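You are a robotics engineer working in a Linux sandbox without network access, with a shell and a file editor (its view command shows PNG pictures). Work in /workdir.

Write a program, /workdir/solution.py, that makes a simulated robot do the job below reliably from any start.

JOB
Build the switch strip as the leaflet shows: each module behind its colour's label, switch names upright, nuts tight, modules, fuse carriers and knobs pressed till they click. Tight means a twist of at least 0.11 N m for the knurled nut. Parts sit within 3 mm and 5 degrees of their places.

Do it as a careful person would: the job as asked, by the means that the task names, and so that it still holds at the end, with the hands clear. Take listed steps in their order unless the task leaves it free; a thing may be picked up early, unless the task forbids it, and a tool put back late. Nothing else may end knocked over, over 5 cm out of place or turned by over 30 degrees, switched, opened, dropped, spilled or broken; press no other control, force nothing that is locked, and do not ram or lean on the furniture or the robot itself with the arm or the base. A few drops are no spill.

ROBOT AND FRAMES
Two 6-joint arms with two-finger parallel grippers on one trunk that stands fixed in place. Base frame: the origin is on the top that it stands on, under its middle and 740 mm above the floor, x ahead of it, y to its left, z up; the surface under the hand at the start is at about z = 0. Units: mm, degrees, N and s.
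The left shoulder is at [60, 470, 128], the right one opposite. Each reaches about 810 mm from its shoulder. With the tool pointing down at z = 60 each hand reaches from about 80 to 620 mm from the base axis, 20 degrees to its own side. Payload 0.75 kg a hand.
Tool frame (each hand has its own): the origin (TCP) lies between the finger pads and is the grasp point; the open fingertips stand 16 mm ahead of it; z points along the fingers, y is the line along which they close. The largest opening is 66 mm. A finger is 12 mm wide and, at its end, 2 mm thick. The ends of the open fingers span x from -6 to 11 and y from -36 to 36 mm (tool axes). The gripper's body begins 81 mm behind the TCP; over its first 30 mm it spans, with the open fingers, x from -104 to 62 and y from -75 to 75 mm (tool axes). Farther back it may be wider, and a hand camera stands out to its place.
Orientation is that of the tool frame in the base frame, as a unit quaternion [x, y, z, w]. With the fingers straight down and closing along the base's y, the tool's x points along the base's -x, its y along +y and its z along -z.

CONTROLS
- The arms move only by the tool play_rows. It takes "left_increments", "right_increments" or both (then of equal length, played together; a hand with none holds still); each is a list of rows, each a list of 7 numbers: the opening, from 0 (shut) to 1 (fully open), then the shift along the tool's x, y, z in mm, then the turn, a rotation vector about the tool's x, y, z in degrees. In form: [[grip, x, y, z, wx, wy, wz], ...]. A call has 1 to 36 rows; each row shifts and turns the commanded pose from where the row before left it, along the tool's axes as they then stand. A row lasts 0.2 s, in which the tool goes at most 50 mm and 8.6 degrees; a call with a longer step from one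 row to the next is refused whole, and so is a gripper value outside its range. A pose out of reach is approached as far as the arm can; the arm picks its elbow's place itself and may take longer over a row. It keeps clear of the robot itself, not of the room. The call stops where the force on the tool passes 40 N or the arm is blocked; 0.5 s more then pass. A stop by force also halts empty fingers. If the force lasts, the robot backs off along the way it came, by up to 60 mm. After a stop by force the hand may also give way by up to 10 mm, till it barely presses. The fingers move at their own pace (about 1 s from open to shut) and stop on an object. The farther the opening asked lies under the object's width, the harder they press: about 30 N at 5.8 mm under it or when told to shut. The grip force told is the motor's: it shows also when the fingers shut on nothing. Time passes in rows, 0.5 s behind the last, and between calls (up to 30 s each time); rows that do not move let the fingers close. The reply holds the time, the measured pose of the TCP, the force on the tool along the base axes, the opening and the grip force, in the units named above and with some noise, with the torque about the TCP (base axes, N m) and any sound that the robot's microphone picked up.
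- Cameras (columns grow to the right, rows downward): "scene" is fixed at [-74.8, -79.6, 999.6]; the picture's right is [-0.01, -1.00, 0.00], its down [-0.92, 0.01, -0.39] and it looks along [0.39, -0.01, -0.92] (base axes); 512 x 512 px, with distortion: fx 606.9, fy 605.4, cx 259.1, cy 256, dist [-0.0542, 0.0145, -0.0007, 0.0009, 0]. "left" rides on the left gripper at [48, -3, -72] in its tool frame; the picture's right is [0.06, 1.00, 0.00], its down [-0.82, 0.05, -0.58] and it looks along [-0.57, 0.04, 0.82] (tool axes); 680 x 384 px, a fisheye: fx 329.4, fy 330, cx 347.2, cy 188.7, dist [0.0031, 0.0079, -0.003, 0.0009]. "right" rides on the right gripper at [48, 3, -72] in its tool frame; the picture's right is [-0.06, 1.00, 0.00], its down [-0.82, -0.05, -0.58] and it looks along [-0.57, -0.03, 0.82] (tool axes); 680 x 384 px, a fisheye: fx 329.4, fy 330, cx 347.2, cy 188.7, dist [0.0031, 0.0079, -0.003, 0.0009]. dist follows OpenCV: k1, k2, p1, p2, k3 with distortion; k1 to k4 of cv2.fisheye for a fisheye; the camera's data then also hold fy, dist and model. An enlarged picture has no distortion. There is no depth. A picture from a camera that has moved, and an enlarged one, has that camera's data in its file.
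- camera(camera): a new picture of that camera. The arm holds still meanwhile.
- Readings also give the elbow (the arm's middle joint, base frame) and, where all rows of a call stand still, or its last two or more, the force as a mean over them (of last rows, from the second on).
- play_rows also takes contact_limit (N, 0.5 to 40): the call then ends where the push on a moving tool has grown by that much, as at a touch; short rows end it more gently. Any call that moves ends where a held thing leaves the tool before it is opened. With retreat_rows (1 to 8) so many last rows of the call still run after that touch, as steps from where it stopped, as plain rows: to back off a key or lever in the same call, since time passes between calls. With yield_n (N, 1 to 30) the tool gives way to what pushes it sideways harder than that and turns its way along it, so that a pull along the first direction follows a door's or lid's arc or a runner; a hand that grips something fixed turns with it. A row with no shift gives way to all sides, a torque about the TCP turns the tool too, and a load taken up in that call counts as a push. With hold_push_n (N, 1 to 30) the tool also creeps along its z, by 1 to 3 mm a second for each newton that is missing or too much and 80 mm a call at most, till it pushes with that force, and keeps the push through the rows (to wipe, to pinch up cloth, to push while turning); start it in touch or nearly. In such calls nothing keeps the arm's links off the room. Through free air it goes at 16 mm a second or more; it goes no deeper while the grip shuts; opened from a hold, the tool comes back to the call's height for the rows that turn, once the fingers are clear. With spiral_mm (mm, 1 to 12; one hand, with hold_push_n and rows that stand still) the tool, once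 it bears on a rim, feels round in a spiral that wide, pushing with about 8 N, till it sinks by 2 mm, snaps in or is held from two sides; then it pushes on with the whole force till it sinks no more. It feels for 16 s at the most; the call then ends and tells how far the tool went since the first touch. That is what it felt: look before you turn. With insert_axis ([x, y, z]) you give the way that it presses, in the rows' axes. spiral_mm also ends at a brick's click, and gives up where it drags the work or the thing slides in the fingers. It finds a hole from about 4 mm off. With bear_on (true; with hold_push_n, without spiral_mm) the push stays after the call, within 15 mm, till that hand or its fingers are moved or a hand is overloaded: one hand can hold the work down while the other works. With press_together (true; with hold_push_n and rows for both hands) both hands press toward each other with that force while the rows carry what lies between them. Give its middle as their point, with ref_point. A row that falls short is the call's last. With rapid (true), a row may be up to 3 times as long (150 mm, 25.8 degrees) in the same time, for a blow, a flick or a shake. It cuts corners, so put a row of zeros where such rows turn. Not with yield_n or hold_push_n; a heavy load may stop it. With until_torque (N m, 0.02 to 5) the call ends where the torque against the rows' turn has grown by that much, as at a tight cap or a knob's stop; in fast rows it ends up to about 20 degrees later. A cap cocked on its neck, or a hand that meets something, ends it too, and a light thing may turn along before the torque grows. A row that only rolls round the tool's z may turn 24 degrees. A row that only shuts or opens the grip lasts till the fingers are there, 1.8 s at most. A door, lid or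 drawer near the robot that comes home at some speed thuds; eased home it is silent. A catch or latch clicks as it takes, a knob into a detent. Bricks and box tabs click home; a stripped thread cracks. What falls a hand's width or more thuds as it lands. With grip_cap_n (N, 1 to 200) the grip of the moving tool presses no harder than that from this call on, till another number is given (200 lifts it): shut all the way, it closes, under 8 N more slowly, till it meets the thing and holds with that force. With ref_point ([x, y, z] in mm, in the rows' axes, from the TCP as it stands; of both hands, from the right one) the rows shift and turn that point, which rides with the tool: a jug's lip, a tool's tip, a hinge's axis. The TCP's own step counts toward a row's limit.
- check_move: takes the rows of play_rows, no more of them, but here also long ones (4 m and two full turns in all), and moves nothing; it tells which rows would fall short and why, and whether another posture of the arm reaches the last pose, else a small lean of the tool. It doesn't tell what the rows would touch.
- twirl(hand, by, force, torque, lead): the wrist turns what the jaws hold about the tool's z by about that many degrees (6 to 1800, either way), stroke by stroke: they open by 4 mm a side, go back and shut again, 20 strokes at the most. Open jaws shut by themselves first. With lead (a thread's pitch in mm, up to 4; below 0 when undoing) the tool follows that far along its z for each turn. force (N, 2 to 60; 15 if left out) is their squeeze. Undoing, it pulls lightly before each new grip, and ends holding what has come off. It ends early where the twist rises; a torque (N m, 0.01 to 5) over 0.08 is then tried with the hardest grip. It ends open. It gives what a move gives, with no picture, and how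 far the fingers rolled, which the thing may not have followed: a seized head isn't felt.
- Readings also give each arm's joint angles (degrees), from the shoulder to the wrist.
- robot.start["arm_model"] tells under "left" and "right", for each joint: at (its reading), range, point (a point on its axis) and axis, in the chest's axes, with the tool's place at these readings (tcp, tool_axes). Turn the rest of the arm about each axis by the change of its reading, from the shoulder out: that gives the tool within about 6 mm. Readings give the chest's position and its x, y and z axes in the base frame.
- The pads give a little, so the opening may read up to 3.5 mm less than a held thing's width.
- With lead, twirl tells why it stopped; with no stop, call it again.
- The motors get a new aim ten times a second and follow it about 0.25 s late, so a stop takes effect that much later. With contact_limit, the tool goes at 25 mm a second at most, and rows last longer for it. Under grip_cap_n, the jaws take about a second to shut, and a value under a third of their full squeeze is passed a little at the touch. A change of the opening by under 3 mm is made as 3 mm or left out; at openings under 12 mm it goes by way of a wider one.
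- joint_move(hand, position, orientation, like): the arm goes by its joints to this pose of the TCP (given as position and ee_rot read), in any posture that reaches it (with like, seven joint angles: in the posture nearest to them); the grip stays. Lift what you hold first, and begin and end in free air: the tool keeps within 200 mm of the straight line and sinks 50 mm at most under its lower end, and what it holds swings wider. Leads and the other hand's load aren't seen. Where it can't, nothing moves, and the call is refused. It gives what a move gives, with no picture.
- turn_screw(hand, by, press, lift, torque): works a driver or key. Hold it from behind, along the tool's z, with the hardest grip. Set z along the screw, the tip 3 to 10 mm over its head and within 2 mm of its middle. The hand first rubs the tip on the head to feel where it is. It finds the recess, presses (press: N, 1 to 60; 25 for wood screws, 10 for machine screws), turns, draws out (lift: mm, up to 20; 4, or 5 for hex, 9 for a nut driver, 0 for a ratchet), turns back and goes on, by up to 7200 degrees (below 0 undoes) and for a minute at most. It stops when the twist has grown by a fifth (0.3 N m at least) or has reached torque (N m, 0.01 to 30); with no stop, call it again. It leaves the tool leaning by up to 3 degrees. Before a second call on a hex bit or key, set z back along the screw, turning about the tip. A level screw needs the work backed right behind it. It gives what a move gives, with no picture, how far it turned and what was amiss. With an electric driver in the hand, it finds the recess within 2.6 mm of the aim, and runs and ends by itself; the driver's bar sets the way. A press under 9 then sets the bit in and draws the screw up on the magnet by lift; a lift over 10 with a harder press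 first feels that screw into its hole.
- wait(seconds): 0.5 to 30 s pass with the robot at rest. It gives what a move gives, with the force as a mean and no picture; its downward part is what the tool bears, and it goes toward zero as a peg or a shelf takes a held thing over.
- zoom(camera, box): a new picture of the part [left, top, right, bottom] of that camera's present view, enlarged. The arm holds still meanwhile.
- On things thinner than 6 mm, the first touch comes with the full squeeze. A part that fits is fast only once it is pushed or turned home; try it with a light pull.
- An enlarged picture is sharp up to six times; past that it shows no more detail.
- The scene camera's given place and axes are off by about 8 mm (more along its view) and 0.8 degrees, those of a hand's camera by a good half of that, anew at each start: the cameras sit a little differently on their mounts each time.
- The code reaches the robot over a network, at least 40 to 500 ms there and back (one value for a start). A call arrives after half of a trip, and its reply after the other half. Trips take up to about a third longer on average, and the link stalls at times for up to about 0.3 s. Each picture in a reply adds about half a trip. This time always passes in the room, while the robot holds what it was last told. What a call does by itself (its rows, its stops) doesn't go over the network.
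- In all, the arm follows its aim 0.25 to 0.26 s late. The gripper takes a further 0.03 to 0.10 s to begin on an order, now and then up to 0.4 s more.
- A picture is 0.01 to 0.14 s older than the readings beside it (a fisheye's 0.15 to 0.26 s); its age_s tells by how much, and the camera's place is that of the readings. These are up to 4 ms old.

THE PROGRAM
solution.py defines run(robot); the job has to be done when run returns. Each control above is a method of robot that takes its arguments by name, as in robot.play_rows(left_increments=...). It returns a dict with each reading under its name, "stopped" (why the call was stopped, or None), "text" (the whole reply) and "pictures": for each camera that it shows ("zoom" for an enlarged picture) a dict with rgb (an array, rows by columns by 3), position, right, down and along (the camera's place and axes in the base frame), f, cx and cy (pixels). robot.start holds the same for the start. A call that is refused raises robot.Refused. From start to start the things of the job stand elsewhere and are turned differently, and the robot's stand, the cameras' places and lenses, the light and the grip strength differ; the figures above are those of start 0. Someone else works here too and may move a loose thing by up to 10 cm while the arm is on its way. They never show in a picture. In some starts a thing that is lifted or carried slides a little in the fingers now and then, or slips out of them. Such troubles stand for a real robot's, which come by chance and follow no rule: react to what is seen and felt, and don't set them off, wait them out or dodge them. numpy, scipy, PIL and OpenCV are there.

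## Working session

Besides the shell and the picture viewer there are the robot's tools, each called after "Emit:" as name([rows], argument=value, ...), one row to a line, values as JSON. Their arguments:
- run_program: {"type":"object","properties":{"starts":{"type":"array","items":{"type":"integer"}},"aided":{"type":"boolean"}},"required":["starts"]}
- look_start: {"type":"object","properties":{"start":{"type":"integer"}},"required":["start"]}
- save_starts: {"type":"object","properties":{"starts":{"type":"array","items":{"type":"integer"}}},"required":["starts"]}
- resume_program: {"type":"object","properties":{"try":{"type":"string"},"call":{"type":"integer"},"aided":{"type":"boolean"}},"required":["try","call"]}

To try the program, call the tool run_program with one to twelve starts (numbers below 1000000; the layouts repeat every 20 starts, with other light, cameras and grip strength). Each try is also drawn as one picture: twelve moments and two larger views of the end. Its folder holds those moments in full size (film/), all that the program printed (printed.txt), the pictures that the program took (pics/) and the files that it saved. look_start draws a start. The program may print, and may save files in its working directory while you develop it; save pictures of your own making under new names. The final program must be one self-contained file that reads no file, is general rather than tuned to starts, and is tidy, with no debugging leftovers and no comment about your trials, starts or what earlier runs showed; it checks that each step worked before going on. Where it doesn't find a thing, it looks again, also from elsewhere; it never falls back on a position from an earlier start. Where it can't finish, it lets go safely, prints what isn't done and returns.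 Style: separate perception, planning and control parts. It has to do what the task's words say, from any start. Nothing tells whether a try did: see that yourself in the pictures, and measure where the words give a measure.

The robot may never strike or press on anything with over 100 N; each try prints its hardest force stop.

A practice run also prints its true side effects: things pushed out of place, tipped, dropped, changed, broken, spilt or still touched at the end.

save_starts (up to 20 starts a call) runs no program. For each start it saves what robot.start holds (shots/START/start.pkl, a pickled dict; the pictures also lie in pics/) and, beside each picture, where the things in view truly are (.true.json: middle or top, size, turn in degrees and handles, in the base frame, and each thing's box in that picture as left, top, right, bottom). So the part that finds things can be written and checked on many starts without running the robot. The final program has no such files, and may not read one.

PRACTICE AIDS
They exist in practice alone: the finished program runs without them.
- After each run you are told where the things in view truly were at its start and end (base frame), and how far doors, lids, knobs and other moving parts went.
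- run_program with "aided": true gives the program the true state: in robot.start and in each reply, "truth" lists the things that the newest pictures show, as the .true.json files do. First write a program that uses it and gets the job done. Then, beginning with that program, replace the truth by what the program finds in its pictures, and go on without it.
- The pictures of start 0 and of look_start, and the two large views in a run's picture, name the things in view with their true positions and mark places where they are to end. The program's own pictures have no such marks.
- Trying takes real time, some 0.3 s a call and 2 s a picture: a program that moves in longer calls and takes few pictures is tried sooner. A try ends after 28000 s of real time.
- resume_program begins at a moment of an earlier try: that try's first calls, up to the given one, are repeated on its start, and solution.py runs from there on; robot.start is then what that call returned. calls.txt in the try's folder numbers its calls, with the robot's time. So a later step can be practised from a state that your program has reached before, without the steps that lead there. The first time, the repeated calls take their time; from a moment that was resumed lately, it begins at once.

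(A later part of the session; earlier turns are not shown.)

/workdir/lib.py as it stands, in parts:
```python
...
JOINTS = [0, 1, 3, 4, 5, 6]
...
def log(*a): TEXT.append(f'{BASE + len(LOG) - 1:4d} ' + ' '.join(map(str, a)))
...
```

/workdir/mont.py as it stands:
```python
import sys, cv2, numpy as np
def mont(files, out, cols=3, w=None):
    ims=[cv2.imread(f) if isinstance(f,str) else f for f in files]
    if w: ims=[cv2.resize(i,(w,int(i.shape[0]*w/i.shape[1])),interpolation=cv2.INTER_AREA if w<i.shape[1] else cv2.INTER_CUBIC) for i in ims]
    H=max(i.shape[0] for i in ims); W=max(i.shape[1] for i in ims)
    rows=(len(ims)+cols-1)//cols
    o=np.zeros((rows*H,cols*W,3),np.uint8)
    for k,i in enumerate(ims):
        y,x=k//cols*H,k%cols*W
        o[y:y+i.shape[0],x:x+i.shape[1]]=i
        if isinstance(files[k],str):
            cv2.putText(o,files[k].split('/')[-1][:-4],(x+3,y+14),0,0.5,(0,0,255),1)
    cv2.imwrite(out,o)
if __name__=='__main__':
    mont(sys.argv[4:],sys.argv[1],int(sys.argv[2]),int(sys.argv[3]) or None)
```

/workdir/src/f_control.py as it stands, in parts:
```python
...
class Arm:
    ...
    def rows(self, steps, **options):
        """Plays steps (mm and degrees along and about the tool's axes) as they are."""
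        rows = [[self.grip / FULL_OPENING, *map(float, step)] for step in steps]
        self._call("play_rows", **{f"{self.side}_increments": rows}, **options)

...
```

```bash
cd /workdir && cat runs/019_start20/text.txt runs/019_start33/text.txt | cut -c1-230; cat > tmp/m.py <<'E'
import sys,glob,cv2
sys.path.insert(0,'.')
from mont import mont
r=sys.argv[1]; lo,hi=(int(sys.argv[2]),int(sys.argv[3])) if len(sys.argv)>3 else (0,99999)
ims=[]
for f in sorted(glob.glob(f'runs/{r}/o*.jpg')):
    n=f.split('/')[-1]
    if lo<=int(n[1:5])<=hi and (len(sys.argv)<5 or sys.argv[4] in n): im=cv2.imread(f); cv2.putText(im,n[1:-4],(10,40),0,1.2,(0,0,0),3); ims.append(im)
n=len(ims); c=3 if n<=6 else 4 if n<=12 else 6
mont(ims[:24],'tmp/a.png',c,1600//c)
E
python3 tmp/m.py 019_start20 120 200
```

```text
  50 checkpoint
  53 == red switch at -84 mm fit 0.0 r [ 425.5 -345.1   16.5] [349.7 -21.    8. ] F [-4.7 -2.1  1.5] op 65.9 
  55 relocate 0.75 [ 0.1 -0.  -0.4 -0.6  0.1  0.1]
  59 shut r [ 0.7  0.5 -0.3 -0.2  0.4 -0.3] F [2.8 0.1 6.1] op 39.0 
  62 held 0.77 [-0.8 -0.  -0.7 -0.1 -0.1  0. ]
  65 lined r [ 0.3  0.2 25.7 -0.4 -0.2 -0.3] F [ 3.1  5.2 -3.9] op 39.0 
  66 felt r [-5.9  4.  21.8  1.3  2.4 -0.5] F [ 4.1  6.  14. ] op 39.0  the right tool went since the first touch: [-0.3, 0.1, -0.3]
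  69 held 0.75 [-0.6 -0.3 -0.3 -0.5 -0.4  0.2]
  76 lined r [ 2.5 -2.7 22.9 -0.5 -0.7  0.4] F [-1.4 -1.9 -3.7] op 39.0 
  77 felt r [ 0.1 -0.2  6.7 -0.5 -0.6  0.3] F [-0.1 -0.1  1.6] op 39.0 stopped in row 2 (right hand): it sank and bears again, or is held from two sides; the com the right tool went since the first touch: [0.3, 0.6, -6.5]
  78 push14 r [-0.5 -0.1  5.3 -0.3 -0.2  0.3] F [-0.3  0.2 16.9] op 39.0 
  79 push20 r [-0.7 -0.1  4.8 -0.1  0.   0.3] F [ -6.4 -10.7  22.3] op 39.0 
  80 push24 r [-1.1 -0.2  4.3 -0.1  0.1  0.4] F [-5.7 -9.  25.4] op 39.0 
  81 eased r [-1.  -0.5  4.6 -0.2 -0.1  0.4] F [-4.2 -7.1  5.6] op 39.0 
  83 checkpoint
  85 == yellow switch at -56 mm stage 3.4 l [364.7  95.9  16.8] [180.  45.   0.] F [ 5.3 -1.5  4.3] op 65.9 
  88 relocate 0.73 [-0.1  0.8 -0.3 -0.  -0.2 -0.1]
  92 shut l [-1.1 -0.1 -0.8 -0.  -0.1  0.1] F [-6.3  8.2  0.5] op 39.0 
  95 held 0.66 [-0.8  0.1 -0.5  1.1  0.2  0.4]
 103 down l [-0.1  0.2  1.3  0.3  0.4  0.2] F [0.4 6.5 9.8] op 39.0 
 107 == yellow switch at -56 mm fit 0.0 r [179.1  47.   16.9] [349.2 -49.    8. ] F [7.  1.9 3.6] op 65.9 
 111 relocate 0.74 [ 0.5 -0.9 -0.3 -0.  -0.   0.1]
 117 shut r [ 0.4 -0.6  0.6  0.   0.3  0.3] F [-0.4 -3.  -0.7] op 39.0 
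 120 held 0.74 [ 0.  -0.   0.2  0.1  0.1  0.3]
 128 lined r [ 0.2 -0.4 24.5 -0.2  0.2  0.1] F [-0.4 -0.9 -5.1] op 39.0 
 129 felt r [-4.9  5.4 22.   1.6  2.4 -0.6] F [ 4.9 -0.1 12.3] op 39.0  the right tool went since the first touch: [0.2, -0.1, -0.1]
 132 held 0.73 [ 0.7 -0.3  0.4 -0.5 -0.9  0.5]
 134 lined r [-0.2  0.3 25.2  0.1  0.1 -0. ] F [-0.7 -1.8  3.3] op 39.0 
 135 felt r [-0.  -0.3  7.   0.  -0.1 -0. ] F [0.6 1.  2.4] op 39.0 stopped in row 2 (right hand): it sank and bears again, or is held from two sides; the com the right tool went since the first touch: [-0.7, -0.3, -13.9]
 136 push14 r [-0.5 -0.2  5.3  0.2  0.1  0. ] F [-2.8 -4.3 16.2] op 39.0 
 137 push20 r [-0.9  0.2  4.5  0.3  0.3  0. ] F [-4.4 -6.6 21.1] op 39.0 
 138 push24 r [-1.1 -0.1 -0.6  0.3  0.4  0. ] F [-5.9 -8.4 25.8] op 39.0  heard: snap
 139 eased r [-1.2 -0.3 -0.4  0.3  0.3  0.2] F [ -6.4 -10.4   4.7] op 39.0 
 141 checkpoint
 143 == blue switch at +56 mm fit 0.9 r [140.5 100.7  16.5] [ 347.3 -161.     8. ] F [ -2.6 -13.8  -2.6] op 65.9 
 145 relocate 0.75 [ 0.2 -0.1 -0.2  0.1 -0.2 -0. ]
 155 shut r [-0.1 -0.3 -0.5  0.1 -0.1  0.2] F [ -2.4 -18.3   0.3] op 39.0 
 158 held 0.76 [ 0.3 -0.2 -0.5 -0.2 -0.3  0.2]
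 161 lined r [ 0.2 -0.3 23.6 -0.1  0.1  0.1] F [ 3.1  5.5 -1.8] op 39.0 
 162 felt r [-0.5 -0.4  6.4 -0.4  0.4  0.2] F [-2.6 -2.6 -1.6] op 39.0 stopped in row 2 (right hand): it sank and bears again, or is held from two sides; the com the right tool went since the first touch: [-0.1, 0.0, -14.2]
 163 push14 r [-1.2  0.   4.8 -0.3  0.7  0.1] F [-3.5 -3.2 16.1] op 39.0 
 164 push20 r [-1.3  0.1  4.5 -0.2  0.8  0.1] F [-5.  -7.3 22.5] op 39.0 
 165 push24 r [-1.3  0.  -0.4 -0.2  0.8  0.1] F [-6.3 -7.6 26.8] op 39.0  heard: snap
 166 eased r [-1.2 -0.2  0.  -0.3  0.7  0.1] F [-4.1 -5.4  1. ] op 39.0 
 168 checkpoint
 170 == green switch at +84 mm fit 1.2 r [255.9  74.8  16.8] [ 346.8 -188.9    8. ] F [ -2.4 -12.6  -2.2] op 65.9 
 173 relocate 0.76 [-0.8 -0.1 -0.1  0.1 -0.1  0.2]
 183 shut r [ 2.4  1.7 -6.9 -0.5  1.2 -0.2] F [-1.3 -4.7  0.9] op 28.9 
  50 checkpoint
  53 == red switch at -84 mm stage 4.1 r [ 341.5 -412.8   16.4] [ 366.4 -437.8    0. ] F [-6.9 -2.8 -1.3] op 66.0 
  55 relocate 0.89 [ 0.1 -0.   0.1 -0.   0.2 -0. ]
  59 shut r [-0.   0.3  1.4  0.   0.1 -0.1] F [2.  1.3 2.7] op 22.8 
  62 held 0.83 [-0.   0.1  1.3  0.3  0.1 -0.1]
  65 down r [-0.5  0.1  0.4  0.1  0.2 -0.2] F [ 0.4 -0.4  5.5] op 22.8 
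  69 == red switch at -84 mm fit 0.0 r [ 367.1 -438.1   16.5] [348.6 -15.3   8. ] F [-6.3  2.1 -1.2] op 66.0 
  71 relocate 0.78 [ 0.1 -0.4  0.1  0.  -0.2  0. ]
  79 shut r [ 1.   0.7  1.6  0.   0.3 -0.7] F [-2.5  1.5  4. ] op 38.9 
  82 held 0.76 [ 0.8  0.  -3.6  0.1 -2.   0.2]
  89 lined r [ 1.4 -1.  21.7 -0.4 -0.3 -0.3] F [ 7.4 10.9 -0.4] op 38.9 
  90 felt r [-0.3 -0.1  6.9  0.2 -0.2 -0.1] F [-1.8 -4.2 -2.1] op 38.9 stopped in row 2 (right hand): it sank and bears again, or is held from two sides; the com the right tool went since the first touch: [-0.1, 0.8, -6.2]
  91 push14 r [-1.1  0.2  6.1  0.5  0.3 -0.1] F [-0.8  0.1 16.2] op 38.9 
  92 push20 r [-3.1  0.6  3.6  0.6  0.8 -0.2] F [-5.2 -7.6 21.8] op 38.9 
  93 push24 r [-3.7  0.8  2.   0.6  1.1 -0.3] F [-6.5 -9.8 25.8] op 38.9 
  94 eased r [-3.5  0.6  1.9  0.5  0.8 -0.2] F [-3.5 -5.3  5. ] op 38.9 
  96 checkpoint
```

View /workdir/tmp/a.png

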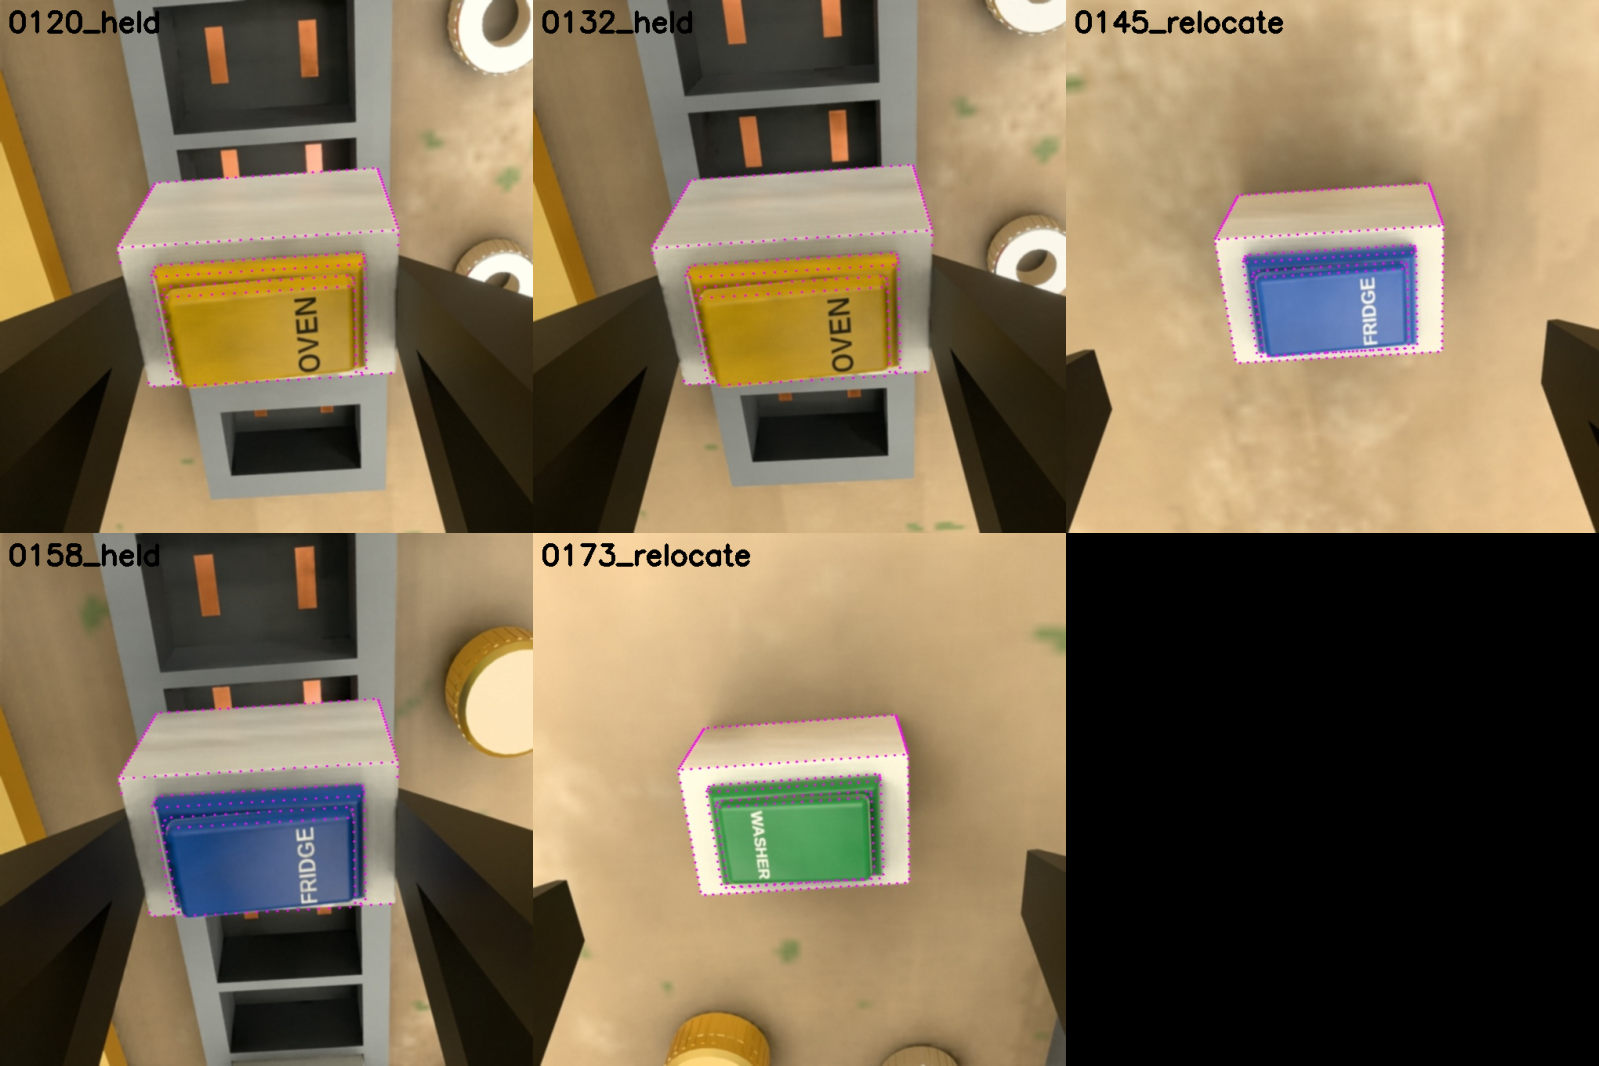

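```bash
cd /workdir && cat > tmp/c.py <<'E'
from tmp.u import *
L,N=pickle.load(open(f'runs/{sys.argv[1]}/log.pkl','rb')); base=int(sys.argv[4]) if len(sys.argv)>4 else 0
for i in range(int(sys.argv[2])-base,min(int(sys.argv[3])+1-base,len(L))):
    n,k,r=L[i]
    if n=='zoom': print(i+base,n); continue
    h=k.get('hand') or ('right' if 'right_increments' in k else 'left'); rows=np.array(k.get(h+'_increments',[[0]*7]))
    print(i+base,h[0],len(rows),rows[:,1:].sum(0),{a:b for a,b in k.items() if 'incr' not in a},r[h+'_position'],np.array(r[h+'_joint angles'])[JOINTS],'F',r[h+'_ft_force'],r[h+'_opening'],(r['stopped'] or '')[:60],[l[:150] for l in r['text'].split('\n') if not l.startswith(('left','right','chest','clock','stopped','truth'))])
E
python3 -m tmp.c 019_start20 171 183;python3 -m tmp.c 019_start20 62 77
```

```text
171 r 36 [  3.6 -11.5 -12.4  -6.1   1.1 223.2] {} [243.3, 84.4, 118.4] [72.3 44.3 43.1 -1.8 83.4 82.7] F [-4.6, -12.1, -2.2] 65.9  []
172 r 17 [-12.    2.4  43.2   5.   -2.5  75. ] {} [249.2, 83.7, 77.2] [ 70.4  52.7  34.7   2.1  89.6 155.8] F [1.2, 6.5, 2.5] 65.9  []
173 zoom
174 r 1 [0. 0. 0. 0. 0. 0.] {} [248.8, 82.3, 76.5] [ 70.4  52.7  34.8   2.1  89.8 155.8] F [-6.1, -17.4, -1.7] 48.8  []
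175 r 8 [-5.6 -1.  36.8  0.  -1.4 -0.7] {} [250.0, 80.7, 41.7] [ 70.5  53.4  40.    1.4  84.6 155.4] F [0.5, 5.2, 2.7] 48.8  []
176 r 4 [ 6.3 -6.3 -8.6 -0.   1.6  0.3] {} [247.3, 83.2, 38.8] [ 70.7  53.5  40.4   1.9  83.7 156. ] F [6.2, 16.5, 1.0] 48.8  []
177 r 3 [-2.9  6.7 -1.4 -0.1  0.1  0.7] {} [246.5, 81.9, 38.6] [ 70.7  53.4  40.6   1.9  84.  156. ] F [-0.5, -1.4, -1.6] 48.8  []
178 r 3 [ 2.2  2.8  4.6 -0.1  0.2  0.1] {} [250.2, 84.9, 43.7] [ 70.5  53.6  39.3   1.9  84.2 156.1] F [-6.0, -15.1, 0.4] 48.8  []
179 r 3 [-3.2 -8.8  8.2  0.6 -1.4 -0.6] {} [247.0, 80.1, 33.1] [ 70.5  53.8  41.    2.2  83.9 156.1] F [-1.8, -7.2, -0.8] 48.8  []
180 r 3 [  8.1   3.2 -20.4  -1.6   2.6  -1.2] {} [249.8, 85.3, 40.9] [ 70.5  53.7  39.7   1.9  83.6 155.5] F [-0.7, -3.1, -4.6] 48.8  []
181 r 3 [-5.9 -3.   5.3  0.6 -1.3  0. ] {} [248.0, 80.3, 37.7] [ 70.5  52.7  42.2   1.8  82.8 155.5] F [7.5, 19.4, -1.4] 48.8  []
182 r 3 [ 3.8  1.4  3.7 -0.2  0.3 -0.1] {} [249.9, 85.4, 47.1] [ 70.5  52.6  40.6   1.8  83.1 155.4] F [-1.1, -4.0, 1.4] 48.8  []
183 r 1 [0. 0. 0. 0. 0. 0.] {} [249.9, 85.4, 47.1] [ 70.5  52.6  40.7   1.8  83.1 155.4] F [-1.3, -4.7, 0.9] 28.9  []
62 zoom
63 r 5 [ 7.3 -1.1 15.7 -1.3 -0.7  0.3] {} [345.0, -6.9, 68.5] [ 57.8  40.4  59.2   1.7  78.  -31.9] F [5.7, 10.4, 0.3] 39.0  []
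64 r 5 [ -3.9  -1.8 -13.    0.8  -1.3   0.6] {} [345.1, -7.0, 72.6] [ 57.7  40.3  58.6   1.9  78.9 -31.8] F [3.1, 5.6, -3.0] 39.0  []
65 r 3 [-0.7 -0.4 -0.9  0.1 -0.1 -0. ] {} [345.7, -6.6, 74.7] [ 57.7  40.2  58.3   1.9  79.1 -31.7] F [3.1, 5.2, -3.9] 39.0  []
66 r 2 [0. 0. 0. 0. 0. 0.] {'hold_push_n': 8, 'spiral_mm': 2.0} [348.3, -2.5, 71.4] [ 57.7  38.9  61.4   1.8  74.1 -31.4] F [4.1, 6.0, 14.0] 39.0  ['the right tool went since the first touch: [-0.3, 0.1, -0.3]']
67 r 10 [0. 0. 0. 0. 0. 0.] {'hold_push_n': 1} [347.3, -4.3, 71.3] [ 57.7  38.9  61.5   1.7  74.6 -31.3] F [3.1, 3.7, 5.2] 39.0  []
68 r 3 [ -5.7   1.1 -27.    0.4  -0.8  -0.4] {} [345.2, -6.2, 84.0] [ 57.8  38.8  59.2   1.8  78.4 -31.3] F [-2.1, -4.1, -3.5] 39.0  []
69 zoom
70 r 8 [ 5.6  2.3 24.9 -0.8  2.  -0.5] {} [344.5, -9.0, 71.4] [ 57.7  39.3  60.6   1.6  77.2 -31.8] F [-4.3, -6.9, 0.3] 39.0  []
71 r 3 [-6.  -2.7 -6.3  0.7 -1.1 -0.1] {} [347.0, -4.9, 75.8] [ 57.7  39.4  59.5   1.6  77.2 -31.8] F [-8.5, -11.4, -1.6] 39.0  []
72 r 3 [ 3.9  3.3 -3.  -0.2  0.3 -0.1] {} [345.4, -6.9, 71.1] [ 57.8  39.5  60.3   1.6  76.9 -31.8] F [5.1, 7.7, -0.9] 39.0  []
73 r 3 [-0.3  0.3 -2.2  0.1 -0.2 -0. ] {} [344.0, -8.1, 70.9] [ 57.8  39.5  60.3   1.6  77.4 -31.8] F [2.3, 4.7, -2.7] 39.0  []
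74 r 3 [-5.3 -3.1 -6.9  0.7 -1.1 -0. ] {} [346.2, -4.6, 76.4] [ 57.9  39.5  59.4   1.5  77.4 -31.8] F [-0.3, -2.2, -2.8] 39.0  []
75 r 3 [ 7.3  4.  16.6 -1.3  2.1  0.1] {} [344.3, -6.1, 72.3] [ 57.9  39.5  60.1   1.5  77.2 -31.8] F [2.6, 3.5, 3.0] 39.0  []
76 r 3 [  1.4  -5.3 -11.    0.6  -1.    0.5] {} [342.6, -8.6, 71.5] [ 57.9  39.5  60.3   1.5  77.7 -31.8] F [-1.4, -1.9, -3.7] 39.0  []
77 r 2 [0. 0. 0. 0. 0. 0.] {'hold_push_n': 8, 'spiral_mm': 2.5} [345.4, -6.3, 55.3] [ 57.8  41.   60.7   1.6  75.8 -31.8] F [-0.1, -0.1, 1.6] 39.0 stopped in row 2 (right hand): it sank and bears again, or i ['the right tool went since the first touch: [0.3, 0.6, -6.5]']
```

```bash
cd /workdir && ls && wc -l src/* && cat build.sh
```

```text
__pycache__
base.py
build.sh
dims.py
e0.py
e1.py
e2.py
e3.py
e4.py
e5.py
e6.py
e_common.py
lib.py
mont.py
pics
runs
shots
solution.py
src
start0
tmp
vis.py
  194 src/a_geometry.py
  147 src/b_kit.py
  502 src/c_perception.py
  152 src/d_arm.py
   64 src/dev.py
  269 src/e_plan.py
  429 src/f_control.py
   64 src/g_job.py
 1821 total
#!/bin/bash
# build.sh [job file] : dev build
cat src/a_*.py src/b_*.py src/c_*.py src/d_*.py $(ls src/e_*.py 2>/dev/null) src/f_*.py ${@:-src/g_job.py} src/dev.py > solution.py
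cp solution.py lib.py
python3 -m py_compile solution.py
```

```bash
cd /workdir && cat src/a_geometry.py src/b_kit.py
```

```text
"""Builds the switch strip that the leaflet shows.

Each arm is first calibrated against the screwed-down frame. The hand cameras then find the parts by
matching solid models to the pictures, and every part goes through the same cycle: look, turn it upright
or pass it to the other arm if need be, grip, line up by sight, press home, check.

Sections: geometry, the kit, perception, the arm's model, planning, control, the job.
Units are mm, N and radians; a pose is a 4 x 4 matrix in the base frame unless its name says otherwise.
"""
import contextlib
import copy
import itertools
from dataclasses import dataclass, field

import cv2
import numpy as np
from scipy.optimize import linear_sum_assignment
from scipy.spatial import ConvexHull
from scipy.spatial.transform import Rotation

# ======================================================================================================
# Geometry
# ======================================================================================================

DEG = np.pi / 180
X, Y, Z = np.eye(3)
DOWN = np.diag([-1.0, 1.0, -1.0])


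def turn(vector):
    """Rotation matrix of a rotation vector, or a stack of them."""
    return Rotation.from_rotvec(vector).as_matrix()


def turn_vector(rotation):
    return Rotation.from_matrix(rotation).as_rotvec()


def about(axis, degrees):
    return turn(np.multiply.outer(degrees, axis) * DEG)


def pose(rotation=np.eye(3), position=(0, 0, 0)):
    rotation, position = np.asarray(rotation), np.asarray(position)
    result = np.zeros(np.broadcast_shapes(rotation.shape[:-2], position.shape[:-1]) + (4, 4))
    result[..., :3, :3], result[..., :3, 3], result[..., 3, 3] = rotation, position, 1
    return result


def shift(x=0.0, y=0.0, z=0.0):
    return pose(position=(x, y, z))


def inverse(frame):
    return pose(frame[:3, :3].T, -frame[:3, :3].T @ frame[:3, 3])


HALF_TURN = pose(about(Z, 180))


def upright(frame):
    return frame[2, 2] > 0.9


def apply(frame, points):
    return np.asarray(points) @ np.swapaxes(frame[..., :3, :3], -1, -2) + (
        frame[:3, 3] if frame.ndim == 2 else frame[..., None, :3, 3])


def offset(frame, other):
    """Shift and turn (six numbers, in the axes of frame) that lead from frame to other."""
    step = inverse(frame) @ other
    return np.r_[step[:3, 3], turn_vector(step[:3, :3])]


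def nudge(frame, step):
    return frame @ pose(turn(step[3:]), step[:3])


def between(start, end, count):
    """Poses at even steps on the straight way from start (left out) to end."""
    share = np.arange(1, count + 1)[:, None] / count
    swing = turn_vector(end[:3, :3] @ start[:3, :3].T)
    return pose(turn(share * swing) @ start[:3, :3], start[:3, 3] + share * (end[:3, 3] - start[:3, 3]))


def heading(frame):
    """Direction of the frame's x axis seen from above, in degrees."""
    return np.arctan2(frame[1, 0], frame[0, 0]) / DEG


def norm(vectors):
    return np.linalg.norm(vectors, axis=-1)


def block(width, length, bottom, top, x=0.0, y=0.0):
    return np.array([[x + i * width / 2, y + j * length / 2, z]
                     for i in (-1, 1) for j in (-1, 1) for z in (bottom, top)])


def rings(*levels, sides=24):
    """Corners of a body of revolution given as (radius, height) pairs."""
    angle = np.arange(sides) * 2 * np.pi / sides
    return np.vstack([np.c_[r * np.cos(angle), r * np.sin(angle), np.full(sides, z)] for r, z in levels])


class Solid:
    """A convex body, less some convex hollows that do not overlap each other."""

    def __init__(self, corners, hollows=(), crease=50):
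        self.corners = np.array(corners, float)
        self.hollows = list(hollows)
        hull = ConvexHull(self.corners)
        normals = hull.equations[:, :3]
        self.planes = np.unique(hull.equations.round(6), axis=0)
        self.edges = []
        for face, (triangle, neighbours) in enumerate(zip(hull.simplices, hull.neighbors)):
            for k, other in enumerate(neighbours):
                flatness = normals[face] @ normals[other]
                if face < other and flatness < 1 - 1e-6:
                    a, b = self.corners[np.delete(triangle, k)]
                    self.edges.append((a, b, normals[face], normals[other], flatness < np.cos(crease * DEG)))
        self.ends = np.array([edge[:2] for edge in self.edges])

    def placed(self, frame):
        """The solid, without its hollows, carried to a pose."""
        moved = copy.copy(self)
        moved.corners, moved.ends, moved.hollows = apply(frame, self.corners), apply(frame, self.ends), []
        moved.planes = self.planes @ inverse(frame)
        return moved

    def grown(self, margin):
        """The solid with its corners pushed outward along each axis."""
        return Solid(self.corners + margin * np.sign(self.corners - self.corners.mean(0)))

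    def span(self, eye, rays):
        slope = rays @ self.planes[:, :3].T
        slope = np.where(np.abs(slope) < 1e-9, 1e-9, slope)
        reach = -(self.planes[:, :3] @ eye + self.planes[:, 3]) / slope
        return np.where(slope < 0, reach, -np.inf).max(1), np.where(slope > 0, reach, np.inf).min(1)

    def crossed(self, eye, rays):
        """Share of each ray from the eye that runs through material."""
        near, far = self.span(eye, rays)
        near, far = np.maximum(near, 0), np.minimum(far, 1)
        share = np.maximum(far - near, 0)
        if share.any():
            for hollow in self.hollows:
                first, last = hollow.span(eye, rays)
                share -= np.maximum(np.minimum(far, last) - np.maximum(near, first), 0)
        return share


def skin(corners, spacing):
    """Points strewn over the surface of the convex body with these corners."""
    points = []
    for triangle in corners[ConvexHull(corners).simplices]:
        count = int(norm(triangle - np.roll(triangle, 1, 0)).max() / spacing) + 1
        shares = np.array([(i, j, count - i - j) for i in range(count + 1) for j in range(count + 1 - i)])
        points.append(shares @ triangle / count)
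    points = np.vstack(points)
    return np.vstack([corners, points[np.unique((points / spacing).round(), axis=0, return_index=True)[1]]])


class Shape:
    """Solids with points strewn along those of their edges that a picture can show."""

    def __init__(self, solids, spacing=1.5, shows=None, markings=()):
        self.solids, self.spacing = solids, spacing
        self.corners = np.vstack([solid.corners for solid in solids])
        self.low, self.high = self.corners.min(0), self.corners.max(0)
        bodies = solids + [hollow for solid in solids for hollow in solid.hollows] + list(markings)
        samples = []
        for a, b, left, right, crease in (edge for body in bodies for edge in body.edges):
            count = max(1, round(norm(b - a) / spacing))
            for share in (np.arange(count) + 0.5) / count:
                point = a + (b - a) * share
                if shows is None or shows(point):
                    samples.append((point, (b - a) / norm(b - a), left, right, crease))
        self.points, self.tangents, self.left, self.right, self.crease = map(np.array, zip(*samples))

    def hides(self, eye, points):
        rays = points - eye
        least = 0.15 / norm(rays)
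        return np.any([solid.crossed(eye, rays) > least for solid in self.solids], axis=0)

    def seen_from(self, eye):
        """Indices of the points that lie on a visible crease or outline."""
        sight = eye - self.points
        outline = ((sight * self.left).sum(1) > 0) != ((sight * self.right).sum(1) > 0)
        index = np.flatnonzero(self.crease | outline)
        return index[~self.hides(eye, self.points[index])]


# ======================================================================================================
# The kit
# ======================================================================================================

POCKETS = (-130, -84, -56, -28, 0, 28, 56, 84, 130)
LEAFLET_COLOURS = ("black", "red", "yellow", "orange", "white", "brown", "blue", "green", "teal")
FRAME_TOP, POCKET_FLOOR, MODULE_TOP, FASCIA_TOP = 30.0, 8.0, 40.0, 43.0


def frame_shape():
    pockets = [Solid(block(24.6, 40.6, POCKET_FLOOR, FRAME_TOP, x)) for x in POCKETS]
    contacts = [Solid(block(12, 4, POCKET_FLOOR, POCKET_FLOOR + 0.15, x, y)) for x in POCKETS for y in (-11, 11)]
    return Shape([Solid(block(304, 56, 0, FRAME_TOP), pockets)], 3.0, markings=contacts,
                 shows=lambda p: p[2] > FRAME_TOP - 0.01 or abs(p[2] - POCKET_FLOOR - 0.15) < 0.01)


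def fascia_shape():
    windows = [Solid(block(18.6, 30.6, 10, 13, x)) for x in POCKETS[1:-1]]
    holes = [Solid(block(10.8, 10.8, 10, 13, x)) for x in (POCKETS[0], POCKETS[-1])]
    return Shape([Solid(block(304, 56, 0, 13), windows + holes + [Solid(block(298, 50, 0, 10))])], 3.0,
                 shows=lambda p: p[2] > 12.99)


def chamfered(width, length, height, chamfer):
    return Solid(np.r_[block(width, length, 1.2 * chamfer, height),
                       block(width - 2 * chamfer, length - 2 * chamfer, 0, 0)])


def wall_probes(width, length, z):
    """Points with outward normals on the four walls of a block."""
    shares = (-0.3, -0.1, 0.1, 0.3)
    return ([(side * width / 2, share * length, z, side, 0, 0) for side in (-1, 1) for share in shares]
            + [(share * width, side * length / 2, z, 0, side, 0) for side in (-1, 1) for share in shares])


def top_probes(xs, ys, z):
    return [(x, y, z, 0, 0, 1) for x in xs for y in ys]


class Kind:
    """A sort of part, standing upright on its origin. All sorts look the same after a half turn about z.

    size is that of the body, which the fingers grip: at the height `collar` to fit it, at `waist` to move it.
    paint lists points (with normals) that show the part's own colour, casing those that are always white.
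    """

    def __init__(self, name, size, shape, collar, waist, colours=(), paint=(), casing=(),
                 is_round=False, flat_top=True):
        self.name, self.size, self.shape = name, np.array(size, float), shape
        self.collar, self.waist, self.colours, self.is_round = collar, waist, colours, is_round
        self.paint, self.casing = (np.array(probes, float).reshape(-1, 6) for probes in (paint, casing))
        self.rests = [np.eye(3), about(Y, 90)] + [about(X, 90)] * (not is_round) + [about(Y, 180)] * flat_top
        self.hull = Solid(shape.corners)
        self.skin = skin(shape.corners[ConvexHull(shape.corners).vertices], 9)

    def middle(self, frame):
        return apply(frame, Z * self.size[2] / 2)

    def resting(self, rotation):
        """The part's pose when it lies turned like that with the middle of its body over the origin."""
        centred = pose(rotation) @ shift(z=-self.size[2] / 2)
        return shift(z=-apply(centred, self.shape.corners)[:, 2].min()) @ centred


def module(name, colours, tops, paint, casing=wall_probes(23.7, 39.7, 12) + wall_probes(23.7, 39.7, 24), **more):
    shape = Shape([chamfered(23.7, 39.7, 31.85, 1.3), *tops])
    return Kind(name, (24, 40, 32), shape, 25, 21, colours, paint, casing, **more)


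FRAME = frame_shape()
LEAFLET = Shape([Solid([(x, y, z) for x in (-210, 210) for y, z in ((0, 0), (130, 267), (230, 0))])], 4.0,
                shows=lambda p: p[1] < 100)
BEZEL, BEZEL_WALLS = block(17.7, 29.7, 31.85, 35.85), wall_probes(17.7, 29.7, 34.3)
BEZEL_PAINT = BEZEL_WALLS + top_probes((-7.4, 7.4), (-12, -8, 8, 12), 35.85)
SWITCH = module("switch", ("red", "yellow", "blue", "green"), [Solid(BEZEL), Solid(block(14.5, 26.2, 35.85, 39.2))],
                BEZEL_WALLS + wall_probes(14.5, 26.2, 37) + top_probes((-5, 0, 5), (-11, -2, 2, 11), 39.2))
LAMP = module("pilot lamp", ("white",), [Solid(BEZEL), Solid(rings((6, 35.85), (6, 38.2), (3.6, 40.6)))],
              BEZEL_PAINT, flat_top=False)
HOLDER = module("fuse holder", ("orange", "brown"), [Solid(BEZEL, [Solid(block(11.6, 23.6, 32.2, 35.85))])],
                BEZEL_PAINT)
DIMMER = module("dimmer", ("black", "teal"), [Solid(rings((5, 31.85), (5, 45))), Solid(rings((3, 45), (3, 58.7)))],
                wall_probes(23.7, 39.7, 16) + top_probes((-8, 8), (-16, -10, 10, 16), 31.85), (), flat_top=False)
CARRIER = Kind("fuse carrier", (11, 23, 27.5), Shape([chamfered(10.8, 22.8, 27.4, 0.9)], 1.0), 21, 19,
               ("orange", "brown"), wall_probes(10.8, 22.8, 14) + top_probes((-3, 0, 3), (-9, -7, 7, 9), 27.4))
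NUT = Kind("nut", (22.4, 22.4, 10),
           Shape([Solid(rings((11.2, 0), (11.2, 10)), [Solid(rings((5.4, 0), (5.4, 10)))])], 1.0), 3.5, 4.5,
           ("steel",), top_probes((-6, 6), (-6, 6), 10), is_round=True, flat_top=False)
KNOB = Kind("knob", (26.8, 26.8, 18),
            Shape([Solid(rings((13.4, 0), (13.4, 17), (12, 18), sides=36), crease=25)], 2.0,
                  shows=lambda p: abs(p[2] - 17) > 0.01), 7, 9,
            ("brass",), top_probes((-6, 0, 6), (-6, 0, 6), 18), is_round=True)
FASCIA = Kind("fascia", (304, 56, 13), fascia_shape(), 4, 4, ("brass",))
SMALL_KINDS = (SWITCH, LAMP, HOLDER, DIMMER, CARRIER, NUT, KNOB)

# Hue (degrees), chroma and greyness of each colour in linear light, with the table top as bright as 1.
PALETTE = {"red": (1, 1.5, 0.2), "orange": (13, 1.37, 0.25), "brown": (16, 0.53, 0.2), "yellow": (37, 1.4, 0.3),
           "green": (134, 0.76, 0.25), "teal": (187, 0.75, 0.13), "blue": (228, 1.35, 0.22),
           "black": (225, 0.03, 0.11), "white": (40, 0.15, 1.7), "steel": (220, 0.1, 1.6), "brass": (38, 1.05, 0.85)}
FRAME_TINT = np.array([0.91, 1.0, 1.13])


@dataclass(eq=False)
class Seat:
    """The place of one part on the strip, and how far above it the part first meets what it goes into."""
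    kind: Kind
    colour: str
    x: float
    z: float
    entry: float
    filled: bool = False

    @property
    def place(self):
        return shift(self.x, 0, self.z)

    def __str__(self):
        return f"{self.colour} {self.kind.name} at {self.x:+.0f} mm"


def leaflet_steps(pocket_of):
    """The seats, grouped by the leaflet's steps. pocket_of tells where each colour's label is."""
    def modules(*kinds):
        return [Seat(kind, colour, pocket_of[colour], POCKET_FLOOR, FRAME_TOP - POCKET_FLOOR)
                for kind in kinds for colour in kind.colours]

    def on_dimmers(kind, z, entry):
        return [Seat(kind, kind.colours[0], pocket_of[colour], z, entry) for colour in DIMMER.colours]

    carriers = [Seat(CARRIER, colour, pocket_of[colour], 26, 18) for colour in CARRIER.colours]
    return [modules(SWITCH), modules(LAMP, HOLDER), modules(DIMMER), [Seat(FASCIA, "brass", 0, FRAME_TOP, 13)],
            carriers + on_dimmers(NUT, FASCIA_TOP, 10), on_dimmers(KNOB, 53.5, 13.5)]


# The fingers touch only along the edge of their tips; PINCH is the middle between these edges.
PINCH = shift(3.5, 0, 15.8)


def finger(side, opening, margin=0.0):
    """The two convex pieces of the finger on the tool's +y or -y side."""
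    def section(z, x_low, x_high, inner, outer):
        return [(x, side * (opening / 2 + y), z) for x in (x_low - margin, x_high + margin)
                for y in (inner - margin, outer + margin)]
    waist = section(-20, -14.5, 15.5, 3.5, 18)
    return [Solid(section(15.8 + margin, -1.5, 8.5, 0, 1.5) + waist),
            Solid(waist + section(-35, -20, 24, 4, 42) + section(-81, -36, 24, 4, 42))]
```

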